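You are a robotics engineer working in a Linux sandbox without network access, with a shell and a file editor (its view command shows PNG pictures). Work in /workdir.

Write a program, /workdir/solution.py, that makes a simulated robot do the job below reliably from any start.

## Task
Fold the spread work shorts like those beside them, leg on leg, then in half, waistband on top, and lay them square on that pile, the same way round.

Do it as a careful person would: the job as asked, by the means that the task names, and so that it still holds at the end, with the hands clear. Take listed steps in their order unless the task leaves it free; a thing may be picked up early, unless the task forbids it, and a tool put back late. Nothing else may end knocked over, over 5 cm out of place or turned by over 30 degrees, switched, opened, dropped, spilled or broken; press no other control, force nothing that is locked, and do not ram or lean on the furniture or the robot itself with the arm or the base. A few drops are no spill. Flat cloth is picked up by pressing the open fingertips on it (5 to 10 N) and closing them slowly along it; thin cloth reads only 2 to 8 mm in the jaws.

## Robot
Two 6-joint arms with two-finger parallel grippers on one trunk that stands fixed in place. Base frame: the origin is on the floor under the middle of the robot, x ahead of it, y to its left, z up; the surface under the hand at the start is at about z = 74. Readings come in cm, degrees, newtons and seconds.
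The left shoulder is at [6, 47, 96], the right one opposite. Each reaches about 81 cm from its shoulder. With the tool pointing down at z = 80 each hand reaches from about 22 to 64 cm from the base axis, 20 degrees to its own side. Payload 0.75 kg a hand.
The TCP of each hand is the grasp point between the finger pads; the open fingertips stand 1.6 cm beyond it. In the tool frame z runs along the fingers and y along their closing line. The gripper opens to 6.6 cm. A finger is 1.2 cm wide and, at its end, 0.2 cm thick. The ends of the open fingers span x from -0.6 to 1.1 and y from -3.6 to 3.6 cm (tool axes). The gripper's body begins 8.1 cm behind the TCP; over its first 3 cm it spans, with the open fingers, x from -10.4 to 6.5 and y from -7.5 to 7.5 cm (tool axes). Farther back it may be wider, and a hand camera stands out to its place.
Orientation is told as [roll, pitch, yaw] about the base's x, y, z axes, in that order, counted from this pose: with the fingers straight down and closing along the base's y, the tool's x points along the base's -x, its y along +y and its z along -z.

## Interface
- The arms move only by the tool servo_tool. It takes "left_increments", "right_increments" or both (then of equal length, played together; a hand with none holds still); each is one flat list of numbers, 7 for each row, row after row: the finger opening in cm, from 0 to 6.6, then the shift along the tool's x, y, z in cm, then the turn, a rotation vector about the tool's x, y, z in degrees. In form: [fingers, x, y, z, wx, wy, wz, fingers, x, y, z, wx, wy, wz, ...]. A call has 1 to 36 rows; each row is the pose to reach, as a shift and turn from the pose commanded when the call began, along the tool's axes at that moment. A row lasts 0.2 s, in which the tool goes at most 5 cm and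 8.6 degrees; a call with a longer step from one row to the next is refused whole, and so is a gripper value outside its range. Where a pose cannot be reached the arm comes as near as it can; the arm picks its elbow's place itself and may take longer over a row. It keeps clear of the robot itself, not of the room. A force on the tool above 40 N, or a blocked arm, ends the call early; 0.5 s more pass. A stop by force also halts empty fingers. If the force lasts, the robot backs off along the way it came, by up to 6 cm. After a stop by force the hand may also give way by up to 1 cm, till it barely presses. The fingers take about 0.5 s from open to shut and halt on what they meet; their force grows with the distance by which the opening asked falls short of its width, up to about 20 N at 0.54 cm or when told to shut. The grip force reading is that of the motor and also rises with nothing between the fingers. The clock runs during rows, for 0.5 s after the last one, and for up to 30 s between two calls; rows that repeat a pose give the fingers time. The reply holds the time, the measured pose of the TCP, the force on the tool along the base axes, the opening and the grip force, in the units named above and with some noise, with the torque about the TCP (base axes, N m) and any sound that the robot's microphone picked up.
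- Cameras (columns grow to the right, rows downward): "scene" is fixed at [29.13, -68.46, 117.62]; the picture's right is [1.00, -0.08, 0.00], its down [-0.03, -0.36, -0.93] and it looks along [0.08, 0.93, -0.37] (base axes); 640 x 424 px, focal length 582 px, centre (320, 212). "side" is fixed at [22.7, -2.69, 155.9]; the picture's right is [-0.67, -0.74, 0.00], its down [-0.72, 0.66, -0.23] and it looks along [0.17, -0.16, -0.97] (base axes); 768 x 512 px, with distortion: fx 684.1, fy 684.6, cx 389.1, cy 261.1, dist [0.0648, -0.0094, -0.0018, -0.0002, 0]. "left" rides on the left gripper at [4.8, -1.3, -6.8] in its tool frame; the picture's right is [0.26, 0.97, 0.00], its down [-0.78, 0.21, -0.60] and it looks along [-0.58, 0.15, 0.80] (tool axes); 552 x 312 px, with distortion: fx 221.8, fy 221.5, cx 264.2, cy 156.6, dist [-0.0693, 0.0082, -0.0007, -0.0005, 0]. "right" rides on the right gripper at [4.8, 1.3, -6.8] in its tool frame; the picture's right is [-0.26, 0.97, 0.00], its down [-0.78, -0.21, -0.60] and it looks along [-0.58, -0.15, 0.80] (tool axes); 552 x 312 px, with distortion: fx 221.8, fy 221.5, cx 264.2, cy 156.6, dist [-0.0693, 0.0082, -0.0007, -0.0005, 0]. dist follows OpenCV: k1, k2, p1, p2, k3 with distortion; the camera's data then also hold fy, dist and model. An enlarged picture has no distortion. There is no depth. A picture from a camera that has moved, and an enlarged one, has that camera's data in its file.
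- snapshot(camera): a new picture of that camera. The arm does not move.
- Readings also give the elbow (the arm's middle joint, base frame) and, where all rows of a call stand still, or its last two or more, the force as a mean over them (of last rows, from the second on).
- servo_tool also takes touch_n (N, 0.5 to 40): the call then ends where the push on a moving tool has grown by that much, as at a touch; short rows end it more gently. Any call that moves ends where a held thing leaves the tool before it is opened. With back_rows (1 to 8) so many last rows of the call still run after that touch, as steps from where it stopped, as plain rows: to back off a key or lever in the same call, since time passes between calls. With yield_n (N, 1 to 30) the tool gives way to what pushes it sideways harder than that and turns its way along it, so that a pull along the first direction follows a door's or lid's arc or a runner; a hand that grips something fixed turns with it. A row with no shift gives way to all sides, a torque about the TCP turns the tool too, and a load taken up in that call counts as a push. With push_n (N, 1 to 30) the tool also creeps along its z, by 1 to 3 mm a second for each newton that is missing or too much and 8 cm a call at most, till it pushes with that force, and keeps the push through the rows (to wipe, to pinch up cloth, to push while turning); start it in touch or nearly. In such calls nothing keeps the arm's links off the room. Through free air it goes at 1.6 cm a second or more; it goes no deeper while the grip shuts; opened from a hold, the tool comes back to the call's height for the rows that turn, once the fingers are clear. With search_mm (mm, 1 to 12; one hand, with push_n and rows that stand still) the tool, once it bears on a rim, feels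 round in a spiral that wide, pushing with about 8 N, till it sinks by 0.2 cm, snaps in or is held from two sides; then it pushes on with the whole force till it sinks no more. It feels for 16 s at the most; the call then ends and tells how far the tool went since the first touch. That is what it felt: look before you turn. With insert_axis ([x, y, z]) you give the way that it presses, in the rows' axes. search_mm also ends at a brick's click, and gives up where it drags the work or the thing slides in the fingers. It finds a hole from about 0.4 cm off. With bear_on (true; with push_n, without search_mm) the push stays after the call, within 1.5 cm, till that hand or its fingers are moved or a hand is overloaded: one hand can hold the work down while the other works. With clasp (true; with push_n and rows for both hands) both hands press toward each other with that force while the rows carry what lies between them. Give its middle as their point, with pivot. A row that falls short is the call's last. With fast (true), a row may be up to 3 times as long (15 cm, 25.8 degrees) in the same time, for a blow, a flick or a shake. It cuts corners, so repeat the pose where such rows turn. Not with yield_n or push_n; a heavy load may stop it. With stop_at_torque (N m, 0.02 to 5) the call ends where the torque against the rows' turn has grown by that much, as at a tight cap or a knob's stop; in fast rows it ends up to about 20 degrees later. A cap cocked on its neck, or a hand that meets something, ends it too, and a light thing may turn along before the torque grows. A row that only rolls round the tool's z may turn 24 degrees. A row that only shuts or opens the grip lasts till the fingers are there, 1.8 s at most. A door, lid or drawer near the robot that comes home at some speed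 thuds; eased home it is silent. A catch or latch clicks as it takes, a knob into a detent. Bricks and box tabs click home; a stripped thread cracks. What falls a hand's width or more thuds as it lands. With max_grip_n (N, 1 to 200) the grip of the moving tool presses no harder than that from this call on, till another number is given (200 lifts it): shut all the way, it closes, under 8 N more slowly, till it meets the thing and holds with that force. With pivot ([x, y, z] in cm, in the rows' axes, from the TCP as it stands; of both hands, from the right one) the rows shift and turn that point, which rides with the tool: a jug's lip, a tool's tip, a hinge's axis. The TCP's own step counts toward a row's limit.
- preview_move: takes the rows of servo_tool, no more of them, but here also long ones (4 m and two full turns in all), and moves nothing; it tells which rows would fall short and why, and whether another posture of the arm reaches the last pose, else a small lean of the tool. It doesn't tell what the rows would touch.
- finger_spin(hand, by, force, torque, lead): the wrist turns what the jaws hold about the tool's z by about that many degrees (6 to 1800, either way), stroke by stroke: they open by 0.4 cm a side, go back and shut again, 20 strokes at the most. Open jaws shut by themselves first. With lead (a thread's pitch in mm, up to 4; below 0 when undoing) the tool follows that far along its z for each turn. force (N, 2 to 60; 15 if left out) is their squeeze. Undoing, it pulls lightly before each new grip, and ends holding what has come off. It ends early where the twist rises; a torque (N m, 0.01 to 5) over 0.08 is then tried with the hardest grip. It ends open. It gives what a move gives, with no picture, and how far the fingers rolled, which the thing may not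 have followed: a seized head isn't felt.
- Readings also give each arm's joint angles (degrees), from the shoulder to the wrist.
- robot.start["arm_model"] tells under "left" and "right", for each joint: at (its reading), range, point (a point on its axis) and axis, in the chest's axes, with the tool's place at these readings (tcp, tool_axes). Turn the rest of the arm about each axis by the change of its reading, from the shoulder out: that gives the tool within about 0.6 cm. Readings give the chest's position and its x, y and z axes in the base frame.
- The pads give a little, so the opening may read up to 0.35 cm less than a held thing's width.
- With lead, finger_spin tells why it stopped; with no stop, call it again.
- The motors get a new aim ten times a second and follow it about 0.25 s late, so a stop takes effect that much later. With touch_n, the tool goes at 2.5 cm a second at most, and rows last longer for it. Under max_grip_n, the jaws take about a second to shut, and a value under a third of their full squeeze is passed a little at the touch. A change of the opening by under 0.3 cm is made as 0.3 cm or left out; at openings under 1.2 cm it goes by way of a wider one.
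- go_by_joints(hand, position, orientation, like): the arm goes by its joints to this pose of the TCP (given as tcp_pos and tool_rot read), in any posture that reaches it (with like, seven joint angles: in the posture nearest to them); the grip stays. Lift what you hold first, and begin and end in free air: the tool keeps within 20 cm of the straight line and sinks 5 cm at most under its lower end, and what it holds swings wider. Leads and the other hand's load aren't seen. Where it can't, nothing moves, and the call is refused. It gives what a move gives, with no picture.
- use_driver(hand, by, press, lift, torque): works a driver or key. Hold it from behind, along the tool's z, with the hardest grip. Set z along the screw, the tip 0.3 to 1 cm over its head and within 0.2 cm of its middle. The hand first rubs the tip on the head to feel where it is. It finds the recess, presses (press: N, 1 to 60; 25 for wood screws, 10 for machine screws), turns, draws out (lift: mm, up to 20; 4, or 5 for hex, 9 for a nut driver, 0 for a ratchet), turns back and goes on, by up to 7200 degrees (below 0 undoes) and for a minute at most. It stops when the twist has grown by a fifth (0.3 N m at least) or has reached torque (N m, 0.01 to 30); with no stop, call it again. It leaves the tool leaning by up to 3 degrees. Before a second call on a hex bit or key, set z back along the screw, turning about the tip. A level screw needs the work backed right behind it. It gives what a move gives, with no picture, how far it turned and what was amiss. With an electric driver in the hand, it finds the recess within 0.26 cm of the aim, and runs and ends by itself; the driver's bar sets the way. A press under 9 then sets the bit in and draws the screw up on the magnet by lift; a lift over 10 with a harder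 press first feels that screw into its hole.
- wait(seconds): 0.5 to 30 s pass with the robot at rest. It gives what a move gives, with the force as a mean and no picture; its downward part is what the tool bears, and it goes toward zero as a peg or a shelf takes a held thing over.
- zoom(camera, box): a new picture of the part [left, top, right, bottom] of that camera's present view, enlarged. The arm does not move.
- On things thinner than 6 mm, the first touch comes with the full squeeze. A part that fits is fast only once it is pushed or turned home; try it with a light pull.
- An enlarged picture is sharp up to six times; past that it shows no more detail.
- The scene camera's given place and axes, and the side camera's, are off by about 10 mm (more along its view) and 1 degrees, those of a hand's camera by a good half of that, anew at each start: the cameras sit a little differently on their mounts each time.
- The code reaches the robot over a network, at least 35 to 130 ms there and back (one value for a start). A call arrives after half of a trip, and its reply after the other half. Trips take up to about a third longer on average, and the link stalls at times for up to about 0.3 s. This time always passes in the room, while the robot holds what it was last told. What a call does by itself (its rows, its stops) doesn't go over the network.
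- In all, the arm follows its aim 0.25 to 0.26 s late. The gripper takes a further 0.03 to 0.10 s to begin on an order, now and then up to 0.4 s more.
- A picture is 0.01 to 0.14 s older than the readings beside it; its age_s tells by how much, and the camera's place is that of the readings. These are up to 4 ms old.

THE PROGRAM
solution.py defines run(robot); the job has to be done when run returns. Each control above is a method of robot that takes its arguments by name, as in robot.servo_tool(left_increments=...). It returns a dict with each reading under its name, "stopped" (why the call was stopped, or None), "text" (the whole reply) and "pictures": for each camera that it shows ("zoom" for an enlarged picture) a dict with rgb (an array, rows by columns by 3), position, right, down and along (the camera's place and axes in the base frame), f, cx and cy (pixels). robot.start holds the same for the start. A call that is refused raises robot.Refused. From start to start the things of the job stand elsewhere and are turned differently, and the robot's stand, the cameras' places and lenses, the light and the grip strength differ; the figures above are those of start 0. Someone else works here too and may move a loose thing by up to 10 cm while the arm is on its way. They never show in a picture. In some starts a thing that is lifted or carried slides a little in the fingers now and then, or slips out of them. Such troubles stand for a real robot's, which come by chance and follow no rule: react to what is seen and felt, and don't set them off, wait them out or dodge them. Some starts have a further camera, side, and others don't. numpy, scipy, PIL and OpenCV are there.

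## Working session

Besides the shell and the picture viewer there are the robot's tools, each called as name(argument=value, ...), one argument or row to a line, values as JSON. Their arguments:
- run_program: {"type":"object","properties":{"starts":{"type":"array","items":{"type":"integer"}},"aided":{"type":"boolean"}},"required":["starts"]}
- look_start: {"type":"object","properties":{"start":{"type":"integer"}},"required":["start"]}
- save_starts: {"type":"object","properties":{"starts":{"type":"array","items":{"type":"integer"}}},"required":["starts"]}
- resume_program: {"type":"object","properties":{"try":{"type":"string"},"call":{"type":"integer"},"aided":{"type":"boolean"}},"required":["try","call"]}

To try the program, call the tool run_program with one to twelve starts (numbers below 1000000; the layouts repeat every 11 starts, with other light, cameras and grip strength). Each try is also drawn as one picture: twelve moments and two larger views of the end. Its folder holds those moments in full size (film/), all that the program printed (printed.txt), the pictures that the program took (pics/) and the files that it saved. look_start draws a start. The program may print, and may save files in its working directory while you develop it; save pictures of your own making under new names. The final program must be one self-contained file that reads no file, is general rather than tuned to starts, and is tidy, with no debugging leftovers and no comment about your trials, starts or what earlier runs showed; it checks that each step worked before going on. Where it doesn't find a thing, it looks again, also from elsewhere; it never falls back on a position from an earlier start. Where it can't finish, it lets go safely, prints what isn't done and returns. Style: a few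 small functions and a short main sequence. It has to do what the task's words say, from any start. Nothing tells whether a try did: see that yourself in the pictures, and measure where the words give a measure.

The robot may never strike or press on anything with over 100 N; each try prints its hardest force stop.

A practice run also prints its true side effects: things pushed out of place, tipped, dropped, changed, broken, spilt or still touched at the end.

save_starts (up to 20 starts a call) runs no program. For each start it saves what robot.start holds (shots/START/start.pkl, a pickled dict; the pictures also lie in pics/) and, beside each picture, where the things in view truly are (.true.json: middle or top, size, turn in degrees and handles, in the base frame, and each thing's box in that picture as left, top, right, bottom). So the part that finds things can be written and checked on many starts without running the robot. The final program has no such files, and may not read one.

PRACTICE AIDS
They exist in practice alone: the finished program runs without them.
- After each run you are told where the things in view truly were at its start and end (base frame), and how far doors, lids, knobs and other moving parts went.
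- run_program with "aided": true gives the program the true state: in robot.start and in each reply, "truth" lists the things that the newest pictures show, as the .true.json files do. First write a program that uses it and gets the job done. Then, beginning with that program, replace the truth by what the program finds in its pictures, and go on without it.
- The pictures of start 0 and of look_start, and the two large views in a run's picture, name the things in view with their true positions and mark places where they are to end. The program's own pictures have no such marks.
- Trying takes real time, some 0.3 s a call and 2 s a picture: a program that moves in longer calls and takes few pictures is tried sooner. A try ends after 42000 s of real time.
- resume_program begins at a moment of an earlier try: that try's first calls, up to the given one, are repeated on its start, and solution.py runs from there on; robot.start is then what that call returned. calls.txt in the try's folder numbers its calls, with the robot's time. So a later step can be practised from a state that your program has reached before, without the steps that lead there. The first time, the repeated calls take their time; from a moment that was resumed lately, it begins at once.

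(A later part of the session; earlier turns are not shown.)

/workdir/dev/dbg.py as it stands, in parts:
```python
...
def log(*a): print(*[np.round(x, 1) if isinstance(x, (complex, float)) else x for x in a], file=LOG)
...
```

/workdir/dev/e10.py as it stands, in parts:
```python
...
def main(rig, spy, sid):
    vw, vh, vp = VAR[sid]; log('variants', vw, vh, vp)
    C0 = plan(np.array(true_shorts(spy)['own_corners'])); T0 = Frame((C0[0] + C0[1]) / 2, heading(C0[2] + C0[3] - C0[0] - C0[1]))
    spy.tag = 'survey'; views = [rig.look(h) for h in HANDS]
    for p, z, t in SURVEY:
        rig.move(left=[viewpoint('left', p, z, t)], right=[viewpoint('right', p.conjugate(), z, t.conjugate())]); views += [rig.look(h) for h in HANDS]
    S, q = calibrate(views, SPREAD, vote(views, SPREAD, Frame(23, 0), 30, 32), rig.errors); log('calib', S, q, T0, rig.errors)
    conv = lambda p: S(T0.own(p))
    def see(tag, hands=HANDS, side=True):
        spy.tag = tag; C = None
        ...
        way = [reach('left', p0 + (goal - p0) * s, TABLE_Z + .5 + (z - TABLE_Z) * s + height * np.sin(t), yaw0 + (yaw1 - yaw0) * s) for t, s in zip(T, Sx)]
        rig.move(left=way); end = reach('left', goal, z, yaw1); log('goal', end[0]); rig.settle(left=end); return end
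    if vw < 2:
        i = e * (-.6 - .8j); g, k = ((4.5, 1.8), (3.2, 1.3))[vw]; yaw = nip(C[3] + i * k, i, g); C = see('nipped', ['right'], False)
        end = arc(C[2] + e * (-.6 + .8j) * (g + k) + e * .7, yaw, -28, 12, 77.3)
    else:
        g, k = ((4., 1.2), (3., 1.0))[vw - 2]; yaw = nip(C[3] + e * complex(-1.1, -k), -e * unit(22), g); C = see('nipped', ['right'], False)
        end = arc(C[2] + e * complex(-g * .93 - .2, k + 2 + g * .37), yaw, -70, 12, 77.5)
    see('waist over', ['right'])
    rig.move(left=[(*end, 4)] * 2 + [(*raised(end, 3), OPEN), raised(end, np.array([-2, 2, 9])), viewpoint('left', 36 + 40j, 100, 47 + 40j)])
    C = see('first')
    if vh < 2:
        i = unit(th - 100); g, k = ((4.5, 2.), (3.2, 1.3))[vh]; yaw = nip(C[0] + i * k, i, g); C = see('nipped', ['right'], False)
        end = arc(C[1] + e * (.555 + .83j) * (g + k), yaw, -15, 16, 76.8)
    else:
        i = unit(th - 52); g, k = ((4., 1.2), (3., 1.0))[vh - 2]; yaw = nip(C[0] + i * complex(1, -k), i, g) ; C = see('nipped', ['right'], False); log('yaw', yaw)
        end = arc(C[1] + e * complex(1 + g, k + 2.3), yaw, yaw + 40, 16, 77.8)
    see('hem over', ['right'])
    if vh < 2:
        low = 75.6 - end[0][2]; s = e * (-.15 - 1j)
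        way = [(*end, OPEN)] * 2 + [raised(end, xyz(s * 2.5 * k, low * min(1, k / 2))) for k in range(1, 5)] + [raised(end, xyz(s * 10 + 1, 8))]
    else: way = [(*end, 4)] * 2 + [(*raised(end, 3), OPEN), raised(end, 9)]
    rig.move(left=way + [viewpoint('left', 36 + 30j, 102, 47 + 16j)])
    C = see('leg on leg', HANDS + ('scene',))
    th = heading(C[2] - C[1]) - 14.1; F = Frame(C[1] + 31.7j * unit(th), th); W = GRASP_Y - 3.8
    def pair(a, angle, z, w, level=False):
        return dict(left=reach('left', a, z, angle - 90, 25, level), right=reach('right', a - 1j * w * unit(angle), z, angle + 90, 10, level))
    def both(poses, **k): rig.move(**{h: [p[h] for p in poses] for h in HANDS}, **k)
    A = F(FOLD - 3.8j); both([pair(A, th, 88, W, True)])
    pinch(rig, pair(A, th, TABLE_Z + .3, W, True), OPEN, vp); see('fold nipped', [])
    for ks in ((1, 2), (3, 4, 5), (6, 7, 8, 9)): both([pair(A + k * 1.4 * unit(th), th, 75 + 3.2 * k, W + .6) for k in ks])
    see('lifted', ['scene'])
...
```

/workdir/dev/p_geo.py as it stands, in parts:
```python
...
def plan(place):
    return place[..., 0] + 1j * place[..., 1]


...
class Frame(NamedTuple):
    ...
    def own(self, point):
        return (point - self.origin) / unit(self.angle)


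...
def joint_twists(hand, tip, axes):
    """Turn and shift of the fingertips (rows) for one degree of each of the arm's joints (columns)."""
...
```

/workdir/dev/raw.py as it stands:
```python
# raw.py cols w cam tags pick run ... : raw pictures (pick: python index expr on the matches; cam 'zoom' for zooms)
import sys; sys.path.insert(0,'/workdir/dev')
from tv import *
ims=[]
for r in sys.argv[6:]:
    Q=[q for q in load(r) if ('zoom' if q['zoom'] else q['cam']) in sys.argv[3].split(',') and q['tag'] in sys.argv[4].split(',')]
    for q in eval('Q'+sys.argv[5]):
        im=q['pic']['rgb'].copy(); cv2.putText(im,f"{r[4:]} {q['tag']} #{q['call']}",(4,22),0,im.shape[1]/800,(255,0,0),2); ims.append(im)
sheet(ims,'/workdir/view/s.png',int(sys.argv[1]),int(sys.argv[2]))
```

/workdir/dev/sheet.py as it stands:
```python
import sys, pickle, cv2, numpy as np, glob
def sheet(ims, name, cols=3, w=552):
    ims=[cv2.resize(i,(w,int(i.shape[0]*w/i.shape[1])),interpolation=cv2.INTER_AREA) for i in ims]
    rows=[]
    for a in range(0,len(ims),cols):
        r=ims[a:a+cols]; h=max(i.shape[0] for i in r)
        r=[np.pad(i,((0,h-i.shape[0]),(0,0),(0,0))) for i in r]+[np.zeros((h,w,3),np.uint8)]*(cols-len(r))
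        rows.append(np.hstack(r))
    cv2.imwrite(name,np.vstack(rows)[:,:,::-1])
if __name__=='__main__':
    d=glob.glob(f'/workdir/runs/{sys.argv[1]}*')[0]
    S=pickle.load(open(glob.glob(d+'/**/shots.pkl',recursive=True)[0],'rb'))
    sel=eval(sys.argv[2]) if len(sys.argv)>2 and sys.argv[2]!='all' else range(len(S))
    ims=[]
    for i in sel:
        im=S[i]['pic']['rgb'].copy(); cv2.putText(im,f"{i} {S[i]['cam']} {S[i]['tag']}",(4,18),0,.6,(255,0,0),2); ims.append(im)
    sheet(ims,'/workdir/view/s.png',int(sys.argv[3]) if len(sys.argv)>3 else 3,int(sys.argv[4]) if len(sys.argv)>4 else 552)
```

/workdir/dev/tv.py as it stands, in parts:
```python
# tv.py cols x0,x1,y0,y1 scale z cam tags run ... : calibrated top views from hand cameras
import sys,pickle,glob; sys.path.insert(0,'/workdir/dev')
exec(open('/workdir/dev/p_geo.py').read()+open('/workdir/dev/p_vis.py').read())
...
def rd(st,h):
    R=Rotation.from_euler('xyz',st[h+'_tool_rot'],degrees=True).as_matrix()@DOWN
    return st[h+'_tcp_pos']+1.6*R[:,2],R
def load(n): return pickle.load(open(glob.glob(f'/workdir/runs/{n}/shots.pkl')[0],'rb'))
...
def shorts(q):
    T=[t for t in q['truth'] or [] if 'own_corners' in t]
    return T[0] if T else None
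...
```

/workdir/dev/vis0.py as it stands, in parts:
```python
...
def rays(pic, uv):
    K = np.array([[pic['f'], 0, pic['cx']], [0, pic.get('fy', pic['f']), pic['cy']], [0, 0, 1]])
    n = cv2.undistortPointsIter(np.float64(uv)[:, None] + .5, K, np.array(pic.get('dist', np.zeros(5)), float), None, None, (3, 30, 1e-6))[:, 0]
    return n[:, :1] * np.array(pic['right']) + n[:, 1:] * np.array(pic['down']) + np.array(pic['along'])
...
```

View /workdir/view/s.png

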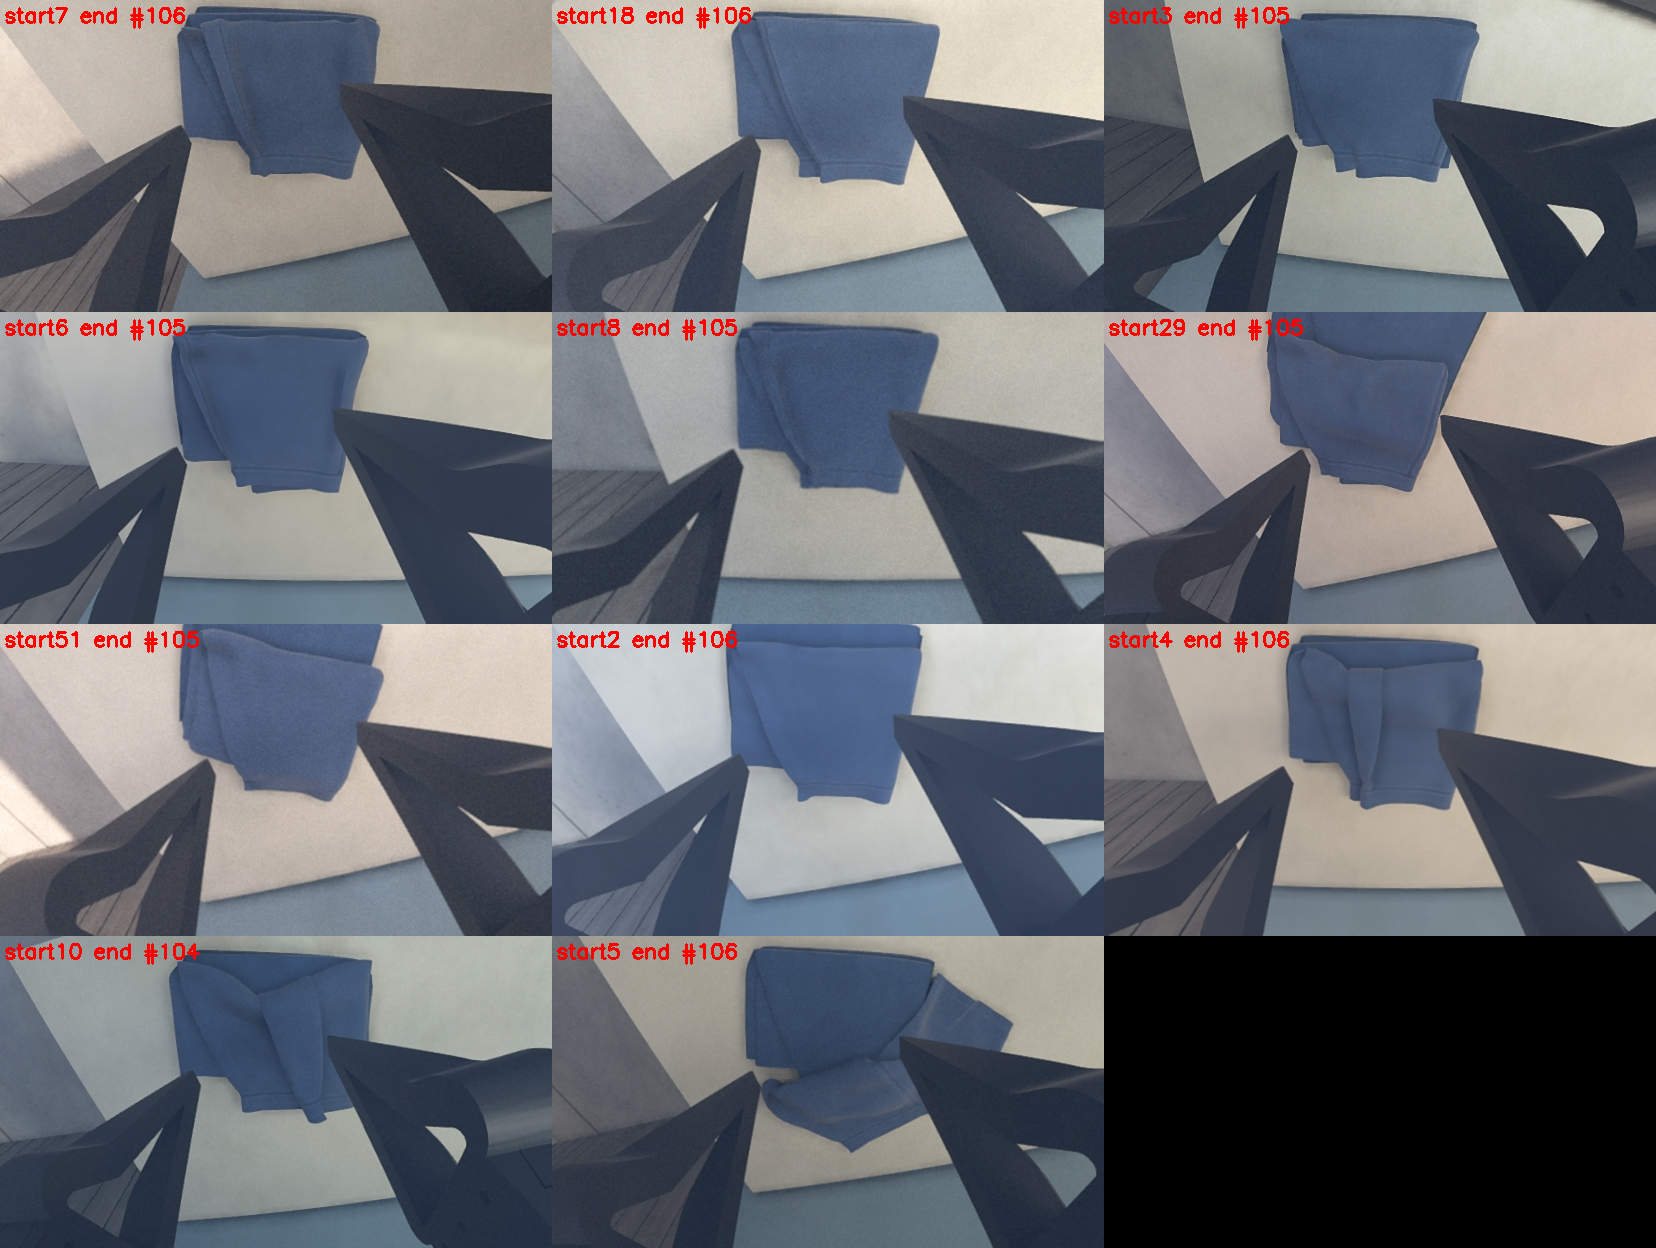

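```bash
cd /workdir && cat > dev/an1.py <<'EOF'
import sys; sys.path.insert(0,'/workdir/dev')
from tv import *
exec(open('/workdir/dev/p_mot.py').read())
np.set_printoptions(precision=1,suppress=True,linewidth=220)
def tip(q,h):
    p=rd(q['state'],h); tw=joint_twists(h,*p)@q['errors'][h][:6]; return p[0]+tw[3:]
import re
for r in sys.argv[1:]:
    S=load(r); L=open(f'/workdir/runs/{r}/log.txt').read()
    c=[l for l in L.split('\n') if l.startswith('calib')][0].replace('np.float64','').replace('np.complex128','')
    fs=[eval(x) for x in re.findall(r"Frame\(origin=\([^)]*\), angle=\([^)]*\)\)",c)]; Sf,T0=fs
    conv=lambda p:Sf(T0.own(p))
    seq=[]
    for q in S:
        T=shorts(q)
        if T and (not seq or seq[-1][0]!=q['tag']): seq.append((q['tag'],conv(plan(np.array(T['own_corners']+[T['neck']]))),np.array(T['own_corners']+[T['neck']])[:,2],tip(q,'left'),q['state']['left_finger_gap'],T['top_z']))
    print(r,[l for l in L.split('\n') if l.startswith('variants')][0])
    for tag,C,z,t,g,top in seq:
        if tag in('shifted','nipped','waist over','first','hem over','leg on leg'):
            print(f'  {tag:11s} H+ {np.round(C[0],1)} H- {np.round(C[1],1)} W- {np.round(C[2],1)} W+ {np.round(C[3],1)} N {np.round(C[4],1)} z {z} tip {t} gap {g} top {top}')
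EOF
python3 dev/an1.py 015_start7 015_start29 015_start3 015_start6 015_start18 015_start8
```

```text
015_start7 variants 0 0 10
  shifted     H+ (22.1+58.2j) H- (22-4.6j) W- (69.3+6.8j) W+ (70.1+46.3j) N (69.8+26.7j) z [74.2 74.5 74.5 75.  74.2] tip [42.9 43.2 99.6] gap 6.6 top 75.7
  nipped      H+ (22.7+58.3j) H- (22.3-4j) W- (70.3+7.7j) W+ (68.5+44.8j) N (70.3+27.4j) z [74.4 74.5 74.6 74.9 74.2] tip [67.4 42.8 74.7] gap 0.57 top 75.3
  waist over  H+ (45+53.4j) H- (22.3-4j) W- (70.3+7.6j) W+ (68.6+14j) N (70.5+27j) z [75.2 74.4 74.5 75.3 74.2] tip [67.  12.7 76.9] gap 0.27 top 78.0
  first       H+ (45+53.4j) H- (22.3-4j) W- (70.3+7.6j) W+ (68.4+13.3j) N (70.5+27j) z [75.2 74.4 74.5 76.  74.2] tip [35.7 40.1 99.6] gap 6.57 top 77.8
  nipped      H+ (45.1+50.2j) H- (22.3-4j) W- (70.3+7.6j) W+ (68+13.4j) N (70.5+27j) z [74.6 74.4 74.5 75.9 74.2] tip [45.1 48.1 74.4] gap 0.6 top 77.8
  hem over    H+ (26.3+3.5j) H- (22.3-4j) W- (70.3+7.7j) W+ (66.7+10.4j) N (69.6+25.7j) z [76.1 74.4 74.5 76.6 77.1] tip [25.6  1.2 76.7] gap 0.33 top 79.1
  leg on leg  H+ (23.7-3j) H- (22.3-4.1j) W- (70.3+7.7j) W+ (66.5+10.1j) N (69.6+25.7j) z [76.9 74.2 74.4 76.6 77. ] tip [ 36.3  30.2 101.5] gap 6.57 top 78.7
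015_start29 variants 1 1 7
  shifted     H+ (21.6+58.1j) H- (22.5-4.8j) W- (69.3+7.3j) W+ (69.7+46.7j) N (69.6+27.2j) z [74.2 74.5 74.5 75.  74.2] tip [42.9 43.2 99.7] gap 6.61 top 75.7
  nipped      H+ (22.2+58.3j) H- (22.6-4.1j) W- (70.5+8.1j) W+ (68.6+45.4j) N (70.4+28j) z [74.3 74.4 74.5 74.6 74.2] tip [68.1 44.1 74.7] gap 0.41 top 75.3
  waist over  H+ (46.6+52.1j) H- (22.6-4j) W- (70.6+7.9j) W+ (69.3+12.5j) N (70.4+24.9j) z [74.5 74.4 74.5 76.1 76.1] tip [68.4 11.6 77.2] gap 0.4 top 78.1
  first       H+ (46.6+52.1j) H- (22.6-4j) W- (70.5+7.9j) W+ (70.1+11.9j) N (70.5+24.8j) z [74.5 74.4 74.5 76.2 76.1] tip [35.8 40.3 99.3] gap 6.61 top 77.6
  nipped      H+ (46.8+50.6j) H- (22.6-4j) W- (70.5+7.9j) W+ (70.1+12.2j) N (70.4+24.9j) z [74.3 74.4 74.5 76.1 76. ] tip [46.8 49.  74.3] gap 0.4 top 77.5
  hem over    H+ (25.5+1j) H- (22.5-4j) W- (70.5+7.9j) W+ (67.4+6.3j) N (70.2+24.1j) z [75.2 74.4 74.3 76.3 76.4] tip [24.7 -0.3 76.5] gap 0.4 top 77.7
  leg on leg  H+ (22.7-2.8j) H- (22.5-4j) W- (70.5+7.9j) W+ (67.4+6.3j) N (70.2+24.1j) z [77.4 74.2 74.3 76.3 76.4] tip [ 36.2  30.  101.6] gap 6.57 top 77.4
015_start3 variants 0 1 14
  shifted     H+ (23.3+58.5j) H- (20.8-4.2j) W- (68.4+5.3j) W+ (70.8+44.7j) N (69.7+25.2j) z [74.2 74.5 74.5 75.  74.2] tip [43.  43.1 99.7] gap 6.6 top 75.7
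  nipped      H+ (24.2+58.7j) H- (21.5-3.4j) W- (69.9+6.5j) W+ (69.7+42.4j) N (70.7+26.2j) z [74.3 74.5 74.5 74.9 74.2] tip [67.9 41.3 74.7] gap 0.48 top 76.0
  waist over  H+ (46.9+51.8j) H- (21.5-3.3j) W- (70+6.3j) W+ (68.5+12.6j) N (70.4+21.6j) z [74.5 74.4 74.5 75.7 76.3] tip [66.9 11.6 76.9] gap 0.48 top 78.3
  first       H+ (46.9+51.8j) H- (21.5-3.3j) W- (70+6.3j) W+ (69.6+12.1j) N (70.4+21.6j) z [74.5 74.4 74.5 75.7 76.3] tip [35.8 40.3 99.5] gap 6.57 top 77.8
  nipped      H+ (47.2+49.6j) H- (21.5-3.3j) W- (70+6.3j) W+ (69.5+12j) N (70.4+21.7j) z [74.7 74.4 74.5 75.6 76.2] tip [46.9 48.4 74.3] gap 0.45 top 77.8
  hem over    H+ (24.4+1.9j) H- (21.5-3.3j) W- (70+6.3j) W+ (66.2+3.3j) N (70.4+21.2j) z [76.6 74.4 74.3 76.1 76.2] tip [24.2  0.1 76.7] gap 0.21 top 77.4
  leg on leg  H+ (21.5-2.3j) H- (21.5-3.3j) W- (70+6.3j) W+ (66.3+3.3j) N (70.3+21.2j) z [77.2 74.2 74.3 76.2 76.2] tip [ 36.3  30.1 101.6] gap 6.6 top 77.2
015_start6 variants 1 0 10
  shifted     H+ (22.2+58.6j) H- (20.6-4.2j) W- (67.9+6j) W+ (69.9+45.4j) N (69+25.8j) z [74.2 74.5 74.5 75.  74.2] tip [43.1 43.  99.6] gap 6.59 top 75.7
  nipped      H+ (23+58.8j) H- (20.9-3.4j) W- (69.2+6.8j) W+ (68.9+44.1j) N (69.8+26.6j) z [74.4 74.5 74.6 75.4 74.2] tip [68.2 42.9 74.4] gap 0.37 top 75.4
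  waist over  H+ (46.3+51.9j) H- (20.9-3.3j) W- (69.3+6.6j) W+ (68.3+12j) N (70.1+26.2j) z [75.3 74.4 74.5 76.1 74.2] tip [67.3 10.7 77. ] gap 0.33 top 78.0
  first       H+ (46.3+52j) H- (20.9-3.3j) W- (69.3+6.6j) W+ (68.3+11.7j) N (70.1+26.2j) z [75.3 74.4 74.5 76.2 74.2] tip [35.7 39.9 99.5] gap 6.59 top 77.4
  nipped      H+ (46.2+48.4j) H- (20.9-3.3j) W- (69.3+6.6j) W+ (68.1+11.8j) N (70.1+26.2j) z [74.8 74.4 74.5 76.2 74.2] tip [46.2 46.3 74.1] gap 0.67 top 77.4
  hem over    H+ (24.5+3.7j) H- (20.8-3.3j) W- (69.1+6.7j) W+ (65.4+7.9j) N (68.5+23.2j) z [76.1 74.3 74.5 77.  78.1] tip [24.4  1.7 76.6] gap 0.33 top 78.8
  leg on leg  H+ (23.1+0.6j) H- (20.8-3.4j) W- (69.1+6.7j) W+ (65+7.3j) N (68.6+23.6j) z [76.7 74.2 74.4 76.9 77.8] tip [ 36.4  29.6 101.4] gap 6.59 top 78.5
015_start18 variants 2 2 10
  shifted     H+ (22.2+58.1j) H- (22.7-4.9j) W- (69.8+6.9j) W+ (70.3+46.3j) N (70.1+26.8j) z [74.2 74.5 74.5 75.  74.2] tip [42.8 43.2 99.7] gap 6.6 top 75.7
  nipped      H+ (23.7+58.8j) H- (22.6-4.1j) W- (70.3+6.9j) W+ (69.9+46.4j) N (70.8+26.8j) z [74.2 74.5 74.5 74.7 74.2] tip [66.6 44.5 74.8] gap 0.34 top 75.4
  waist over  H+ (47+52.8j) H- (22.6-4.1j) W- (70.6+7.1j) W+ (69.8+12.2j) N (70.8+27j) z [74.9 74.4 74.5 76.2 74.2] tip [66.1 11.3 77.2] gap 0.16 top 77.0
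  first       H+ (47.1+52.8j) H- (22.6-4.1j) W- (70.6+7.1j) W+ (69.8+12.4j) N (70.8+27j) z [74.9 74.4 74.5 76.6 74.2] tip [35.7 40.1 99.6] gap 6.6 top 77.2
  nipped      H+ (49.8+50.5j) H- (22.6-4.1j) W- (70.6+7.1j) W+ (69.8+12.4j) N (70.8+27j) z [74.5 74.4 74.5 76.6 74.2] tip [49.7 48.7 74.3] gap 0.39 top 77.2
  hem over    H+ (25.6-0.9j) H- (22.6-4.2j) W- (70.6+7.1j) W+ (69.2+10.4j) N (70.4+27j) z [76.4 74.3 74.5 76.8 74.4] tip [27.4 -0.4 77.2] gap 0.26 top 78.1
  leg on leg  H+ (24.9-0.7j) H- (22.6-4.2j) W- (70.6+7.1j) W+ (69.2+10.5j) N (70.4+27j) z [76.5 74.3 74.5 76.8 74.4] tip [ 35.6  30.  101.7] gap 6.55 top 78.0
015_start8 variants 3 3 10
  shifted     H+ (21.5+58.3j) H- (22.3-4.6j) W- (69.2+7.5j) W+ (69.5+46.9j) N (69.4+27.4j) z [74.2 74.5 74.5 75.  74.2] tip [43.  42.8 99.8] gap 6.59 top 75.7
  nipped      H+ (22.7+59j) H- (22.1-3.9j) W- (70+7.8j) W+ (68+46.4j) N (70+27.7j) z [74.2 74.4 74.5 75.  74.2] tip [66.7 45.2 74.8] gap 0.43 top 75.2
  waist over  H+ (46.9+52.8j) H- (22.1-3.9j) W- (70.1+7.9j) W+ (68.9+12.6j) N (69.9+27.7j) z [74.8 74.4 74.5 77.4 74.4] tip [66.9 11.9 77.3] gap 0.31 top 77.9
  first       H+ (46.9+52.8j) H- (22.1-3.9j) W- (70+7.9j) W+ (68.8+11.8j) N (69.9+27.7j) z [74.7 74.4 74.5 77.1 74.3] tip [35.6 39.7 98.7] gap 6.59 top 77.4
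  nipped      H+ (48.4+51.6j) H- (22.1-3.9j) W- (70+7.9j) W+ (68.7+11.8j) N (69.9+27.7j) z [74.4 74.4 74.5 77.1 74.3] tip [49.2 49.6 74.3] gap 0.74 top 77.4
  hem over    H+ (24.6+0.3j) H- (22.1-3.9j) W- (70.1+7.9j) W+ (67.4+10.4j) N (69.8+27.8j) z [77.  74.4 74.5 77.4 74.6] tip [26.  -0.4 77.4] gap 0.16 top 78.9
  leg on leg  H+ (23.5+0.7j) H- (22.1-3.9j) W- (70.1+7.9j) W+ (67.4+10.4j) N (69.8+27.8j) z [75.3 74.3 74.5 77.4 74.6] tip [ 35.5  30.  101.4] gap 6.59 top 77.6
```

```bash
cd /workdir && python3 dev/raw.py 3 552 scene "leg on leg" "[-1:]" 015_start7 015_start18 015_start3 015_start6 015_start8 015_start29 015_start51 015_start2 015_start4
```

```text
(no output)
```

View /workdir/view/s.png

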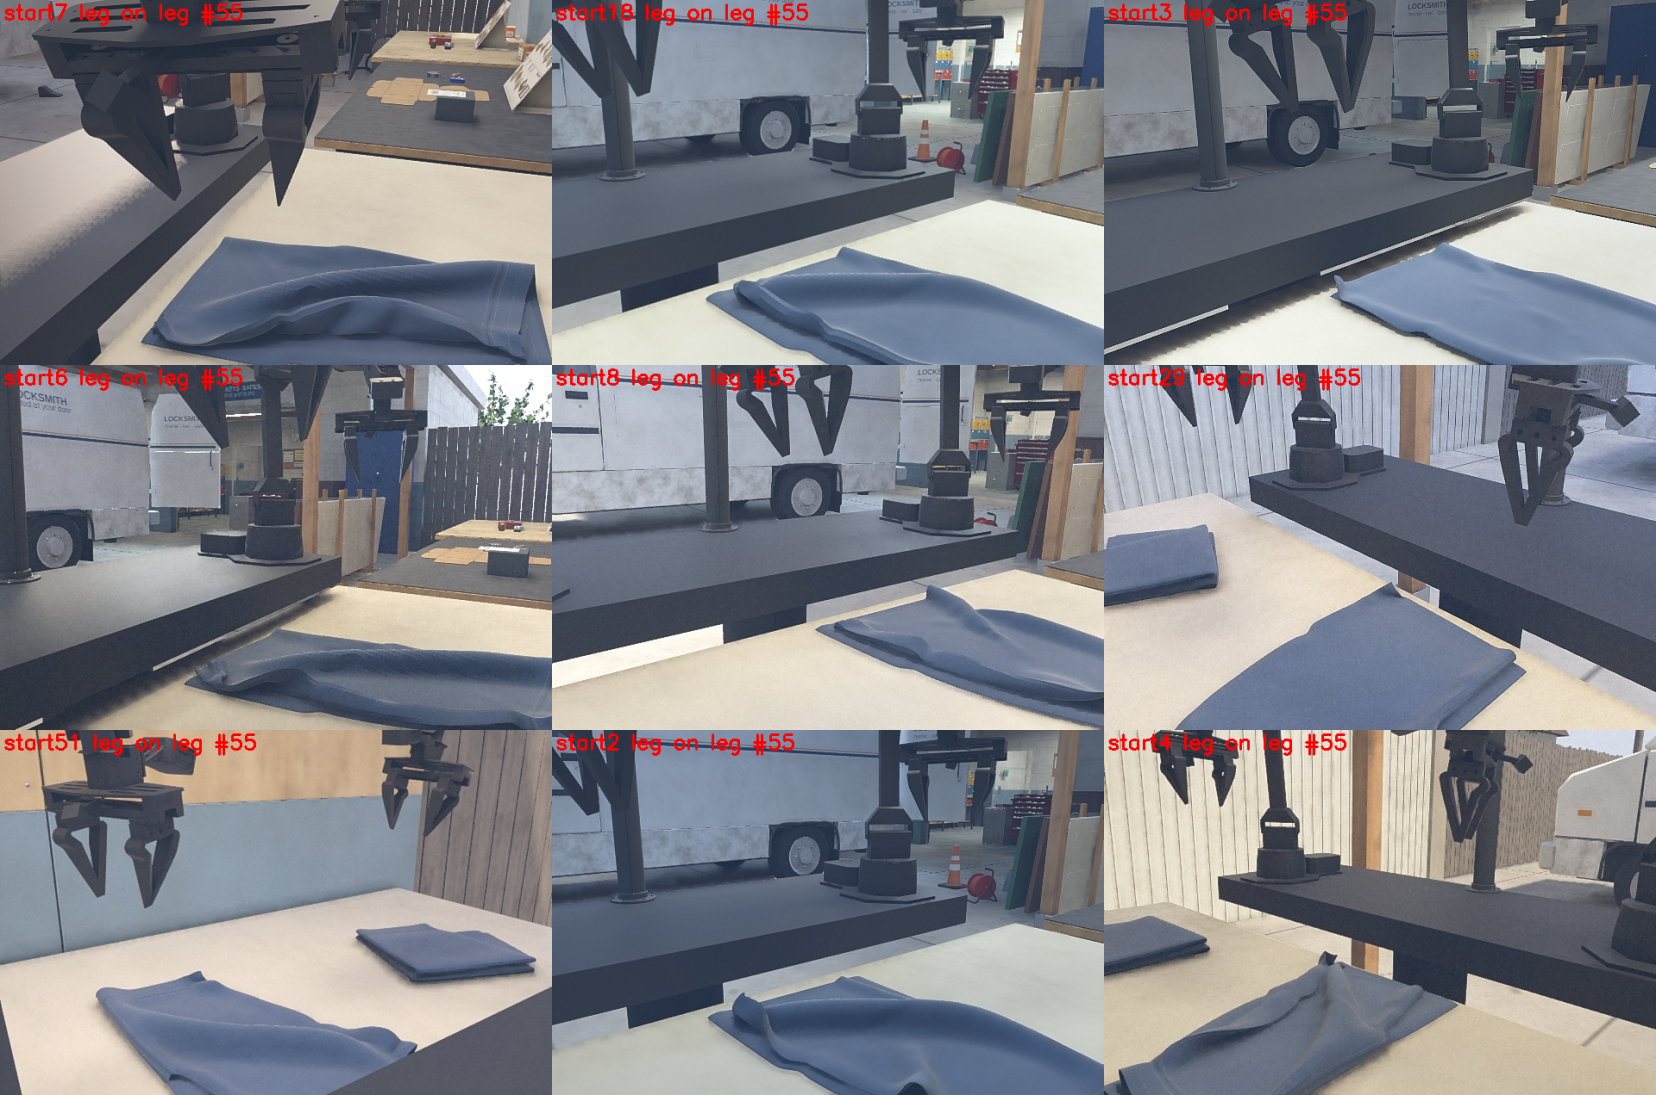

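```bash
cd /workdir && python3 - <<'EOF'
import sys; sys.path.insert(0,'dev')
from tv import *
ims=[]
for r in ['015_start7','015_start29','015_start18','015_start51']:
    for tag in ['first','leg on leg']:
        q=[q for q in load(r) if q['cam']=='side' and q['tag']==tag][0]
        im=q['pic']['rgb'].copy(); cv2.putText(im,f"{r[4:]} {tag}",(4,22),0,.8,(255,0,0),2); ims.append(im)
sheet(ims,'view/s.png',2,768)
EOF
```

```text
(no output)
```

View /workdir/view/s.png

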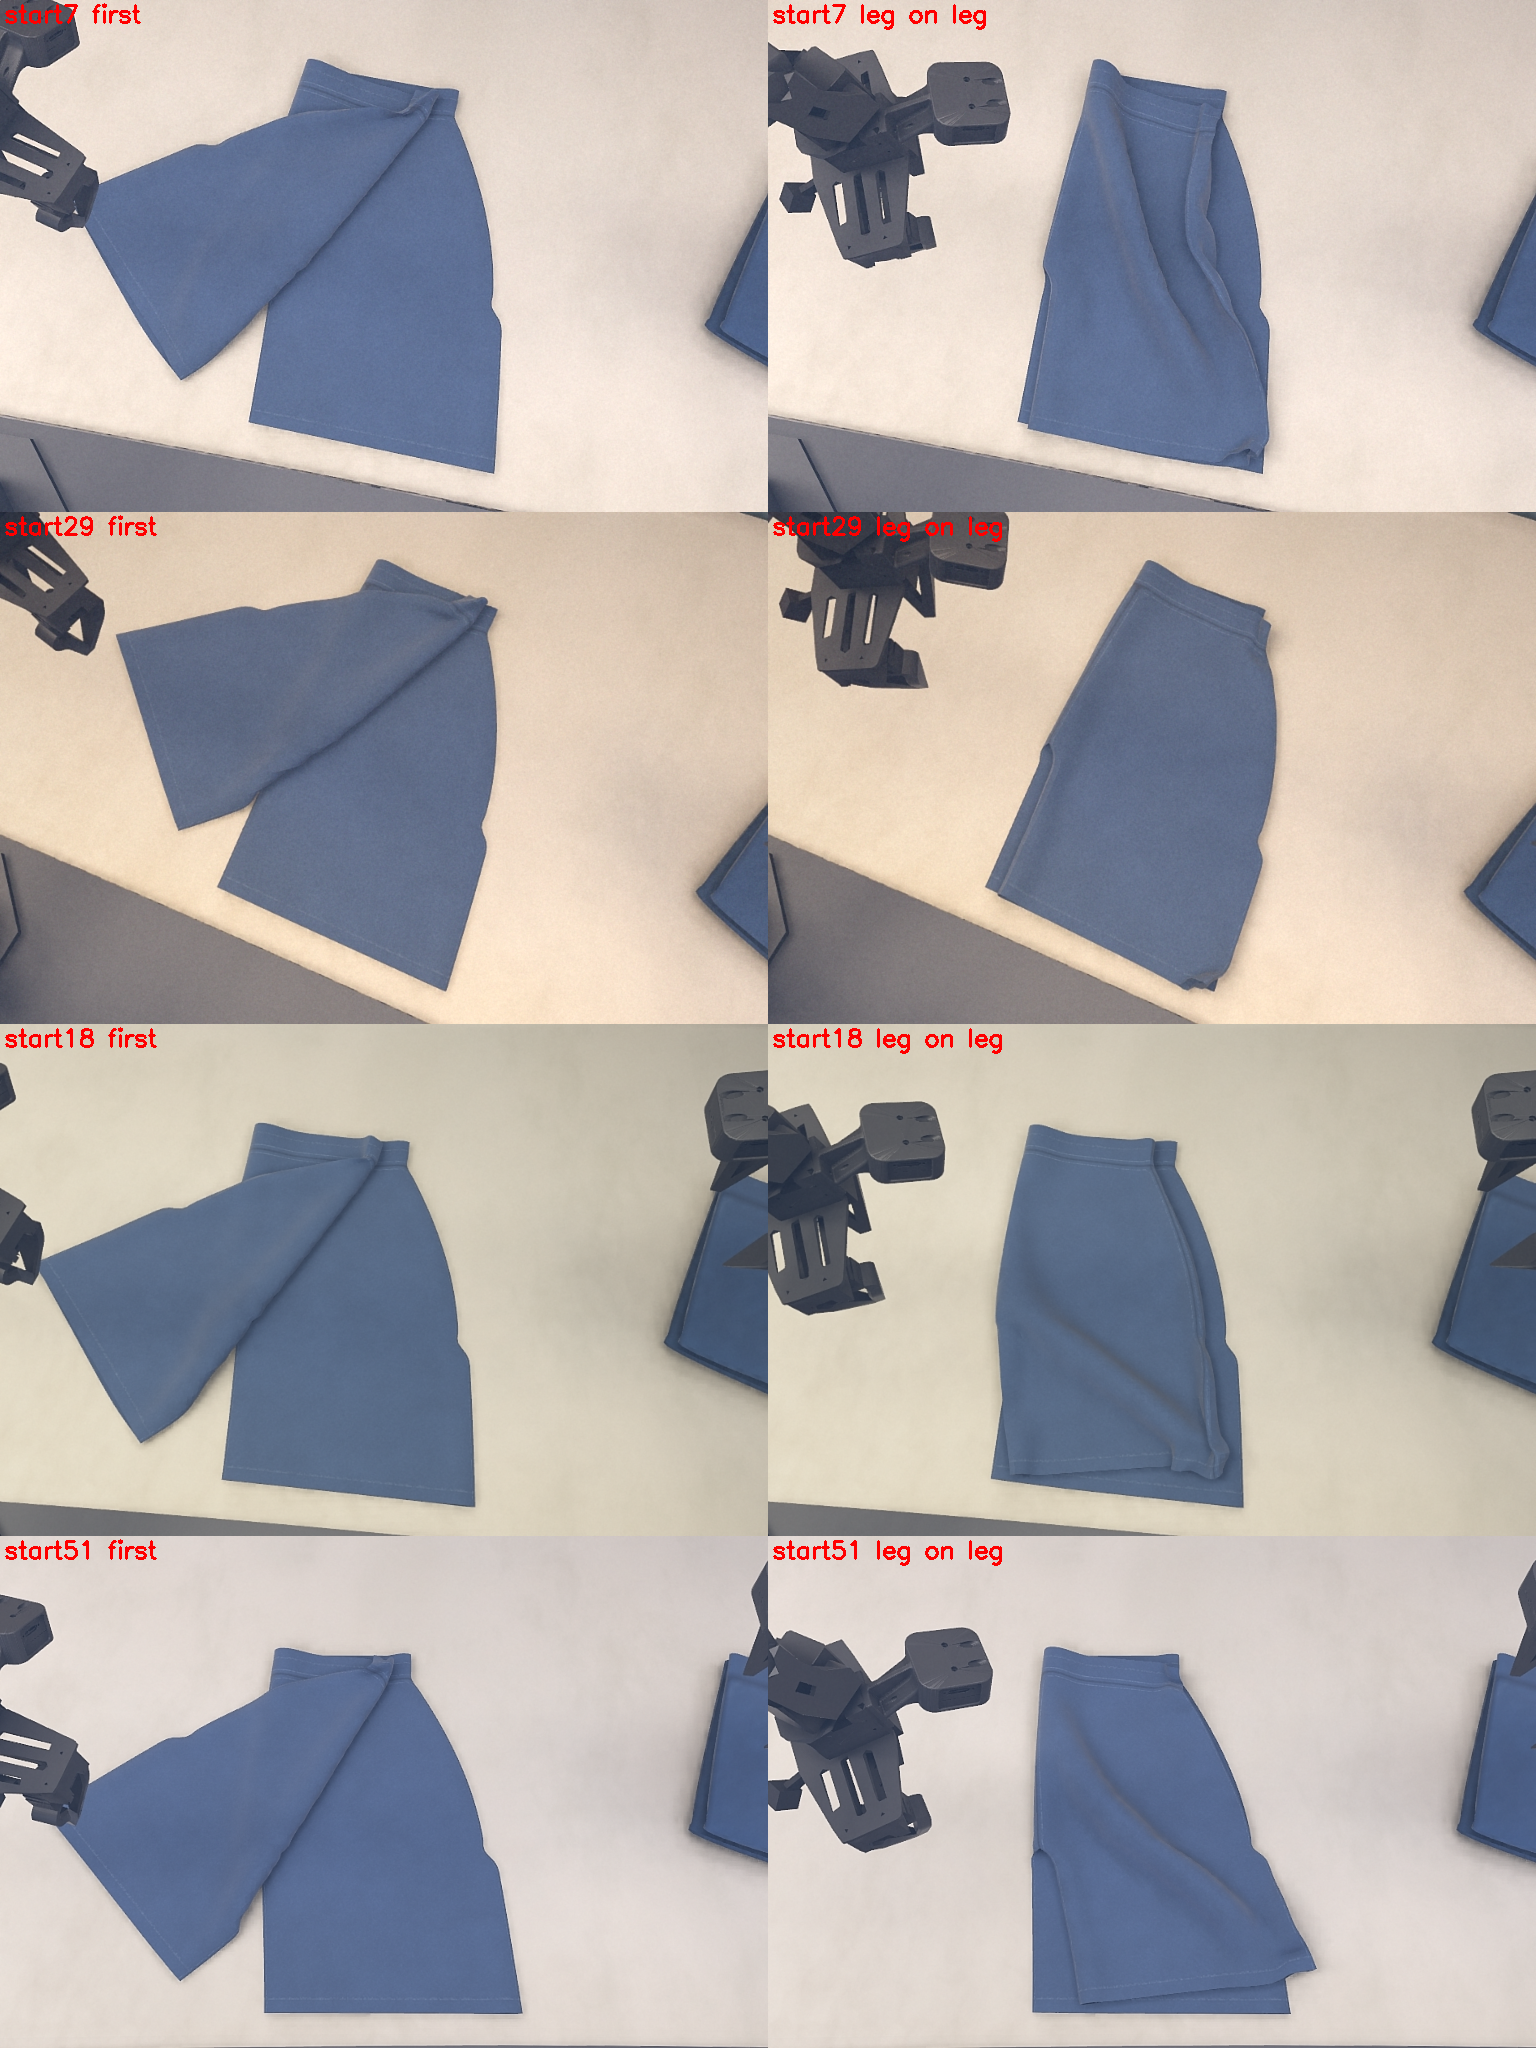

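```bash
cd /workdir && cat dev/lib4.py | head -60; grep -h -A3 "^nipped" runs/015_start3/log.txt runs/015_start29/log.txt runs/015_start6/log.txt | cut -c1-110 | grep -v "^nipped"
```

```text
def tip(pose): return pose[0] + 1.6 * pose[1][:, 2]
def at(xyz, R): return np.array(xyz, float) - 1.6 * R[:, 2], R
def loose(h, xyz, yaw, lean=0.):
    p, R = free(h, np.array(xyz, float) + [0, 0, 1.6], yaw, lean)
    return free(h, at(xyz, R)[0], yaw, lean)
def settle(b, hands, gain=.8):
    b.go({h: (b.cmd[h][0] + gain * (b.cmd[h][0] - b.pos(h)) * [1, 1, 0], b.cmd[h][1]) for h in hands})
def arc(b, h, goal, yaw0, yaw1, height, zend=77.3, n=18):
    p0 = tip(b.cmd[h]); d = goal - p0[:2]; way = []
    for k in range(1, n + 1):
        s = (1 - np.cos(np.pi * k / n)) / 2; e = np.sin(np.pi * k / n)
        way.append(loose(h, [*(p0[:2] + d * s), p0[2] + (zend - p0[2]) * s + height * e], yaw0 + (yaw1 - yaw0) * s))
    b.play({h: way}); settle(b, [h]); b.show('carried', [h])
def truth_pile(b):
    b.go({'right': free('right', [35, -25, 112], -20)}); b.snap('right', 'pile')
    P = max((t for t in b.seen if 'own_corners' not in t), key=lambda t: t['centre'][2]); log('pile', P)
    return np.array(P['centre'][:2]), P['yaw'] + 90
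def leg_on_leg(b, C, twist=-35, sweep=9, extra=(0., 0.), hh=16):
    O = (C[0] + C[1]) / 2
    slide(b, 'left', O + [23.5, 18], np.array([max(21.5, O[0] - 4.5), 27.5]) - O, -60); C = look(b, 'shifted')
    th = heading(C[4] - (C[0] + C[1]) / 2); d = frame([0, 0], th)
    i = d(-.6, -.8); yaw, g = nip(b, 'left', C[3] + i * 1.8, i); C = look(b, 'nipped')
    arc(b, 'left', C[2] + d(-.6, .8) * 6.3 + d(0, extra[0]), yaw, twist, 12); look(b, 'waist over'); drop(b, 'left', (0, -1))
    b.go({'left': loose('left', [38, 55, 90], 0)}); C = look(b, 'first')
    i = unit(th - 100); yaw, g = nip(b, 'left', C[0] + i * 2, i); C = look(b, 'nipped')
    arc(b, 'left', C[1] + d(3.6, 5.4 + extra[1]), yaw, -15, hh, zend=76.8); look(b, 'hem over')
    p, R = b.cmd['left']; s = np.array([*d(-.2, -1), 0])
    b.play({'left': [(p, R, 6.6)] * 2 + [(p + s * sweep * k / 4, R) for k in range(1, 5)] + [(p + s * sweep + [1, 0, 8], R)]}); b.show('swept', ['left'])
    b.go({'left': loose('left', [35, 42, 90], -60)})
    return look(b, 'leg on leg')
def pair(A, psi, z, w, lean=25., level=False):
    A = np.asarray(A); B = A + w * unit(psi - 90); out = {}
    for h, xy, yaw, l0 in (('left', A, psi - 90, lean), ('right', B, psi + 90, 10.)):
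        a = yaw if level else radial(h, xy)
        l = max(l0, least_lean(h, [*xy, z + 1.3], yaw, a, top=70)); out[h] = at([*xy, z], tool(yaw, l, a))
    return out
def both(b, poses, **kw): b.play({h: [p[h] for p in poses] for h in HANDS}, **kw)
def lift_at_fold(b, C, uf=20., g0=5.):
    th = heading(C[2] - C[1]) - 14.1; F = frame(C[1] + 31.7 * unit(th + 90), th); A = F(uf, -3.8); w = 22.5
    b.go(pair(A, th, 88, w, level=True)); touch(b, pair(A, th, TABLE, w, level=True), g0, push=7, shut=HANDS); look(b, 'fold nipped')
    both(b, [pair(A + unit(th) * k * .8, th, 75 + 3.2 * k, w + .6) for k in range(1, 10)]); b.show('lifted'); look(b, 'lifted', ('side', 'scene'))
    return w + .6
def lay(b, A0, A1, psi0, psi1, w, z0, z1):
    both(b, [pair(A0, psi0, z0, w)] * 2, step=3)
    S = np.linspace(0, 1, 19)[1:]
    both(b, [pair(A0 + (A1 - A0) * s, psi0 + (psi1 - psi0) * s, z1 + (z0 - z1) * max(0, 1 - s / .92), w) for s in S]); b.show('laid'); look(b, 'laid')
def let_go(b, hands):
    b.play({h: [up(b.cmd[h], 0, 5)] * 3 + [up(b.cmd[h], 3, 6.6), up(b.cmd[h], 9, 6.6)] for h in hands})
def clear(b, hands=HANDS): b.go({h: loose(h, {'left': [32, 40, 100], 'right': [25, -68, 104]}[h], {'left': -45, 'right': 45}[h]) for h in hands})
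def packet(C):
    """near-left corner and heading of the folded packet"""
    hem, waist = (C[0] + C[1]) / 2, (C[2] + C[3]) / 2
    psi = heading(waist - hem) - heading([7.3, 12.05])
    return frame(waist, psi)(-27.5, 18.9), psi
def press_slide(b, xy, to, turn, yaw, z, push=4):
    h = 'right'; touch(b, {h: flat(h, xy, yaw, z)}, 6.6, push=push); z = tip(b.cmd[h])[2]
    b.play({h: [flat(h, xy + (to - xy) * s, yaw + turn * s, z) for s in np.linspace(0, 1, 3 + int(max(np.linalg.norm(to - xy) / 1.5, abs(turn) / 3)))]}, push_n=push); b.show('slid', [h])
    b.shift([h], [0, 0, 9])
  #34 t=38.5 (4.1) n=17 L [65.8 10.8 77.6] rot=[ -2 -32 -29] F=[ 2 -1  2] gap=0.48  
goal [67.1 11.7 77.3]
  #35 t=39.4 (0.9) n=1 L [66.5 10.9 77.1] rot=[ -2 -34 -29] F=[ 3 -2  3] gap=0.48  
--
  #47 t=57.1 (5.7) n=25 L [23.4  0.1 78.5] rot=[  1   3 -17] F=[-2 11  2] gap=0.21  
goal [24.2  0.3 76.8]
  #48 t=57.9 (0.8) n=1 L [23.7 -0.2 77. ] rot=[  1   2 -17] F=[-2  7  3] gap=0.21  
--
  #34 t=37.7 (4.1) n=17 L [67.2 11.2 77.7] rot=[ -4 -39 -25] F=[ 2 -1  3] gap=0.4  
goal [68.5 11.7 77.3]
  #35 t=38.5 (0.8) n=1 L [67.7 11.  76.6] rot=[ -4 -41 -25] F=[-15   8   4] gap=0.4  
--
  #47 t=55.2 (5.5) n=25 L [24.4 -0.6 78.2] rot=[  0   2 -14] F=[-3 11  2] gap=0.4  
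goal [25.1 -0.2 76.8]
  #48 t=56.0 (0.8) n=1 L [24.8 -0.9 77.2] rot=[ -1   0 -14] F=[ 2 -1  3] gap=0.4  
--
  #34 t=37.3 (4.2) n=17 L [66.2  9.7 77.5] rot=[ -6 -38 -25] F=[3 0 2] gap=0.33  
goal [67.3 10.5 77.3]
  #35 t=38.1 (0.8) n=1 L [66.8  9.9 77.2] rot=[ -6 -40 -25] F=[ 2 -3  3] gap=0.33  
--
  #47 t=55.0 (5.4) n=24 L [24.2  2.  78.6] rot=[ -2   3 -14] F=[-2  9  1] gap=0.33  
goal [24.6  2.  76.8]
  #48 t=55.8 (0.8) n=1 L [24.6  1.5 77.1] rot=[ -3   1 -14] F=[ 3 -1  3] gap=0.33  
```

```bash
cd /workdir && python3 dev/raw.py 5 380 zoom "drag Q,drag M,arrived" "[:5]" 015_start7 015_start29 015_start51 015_start2 015_start3 015_start6 015_start8
```

```text
(no output)
```

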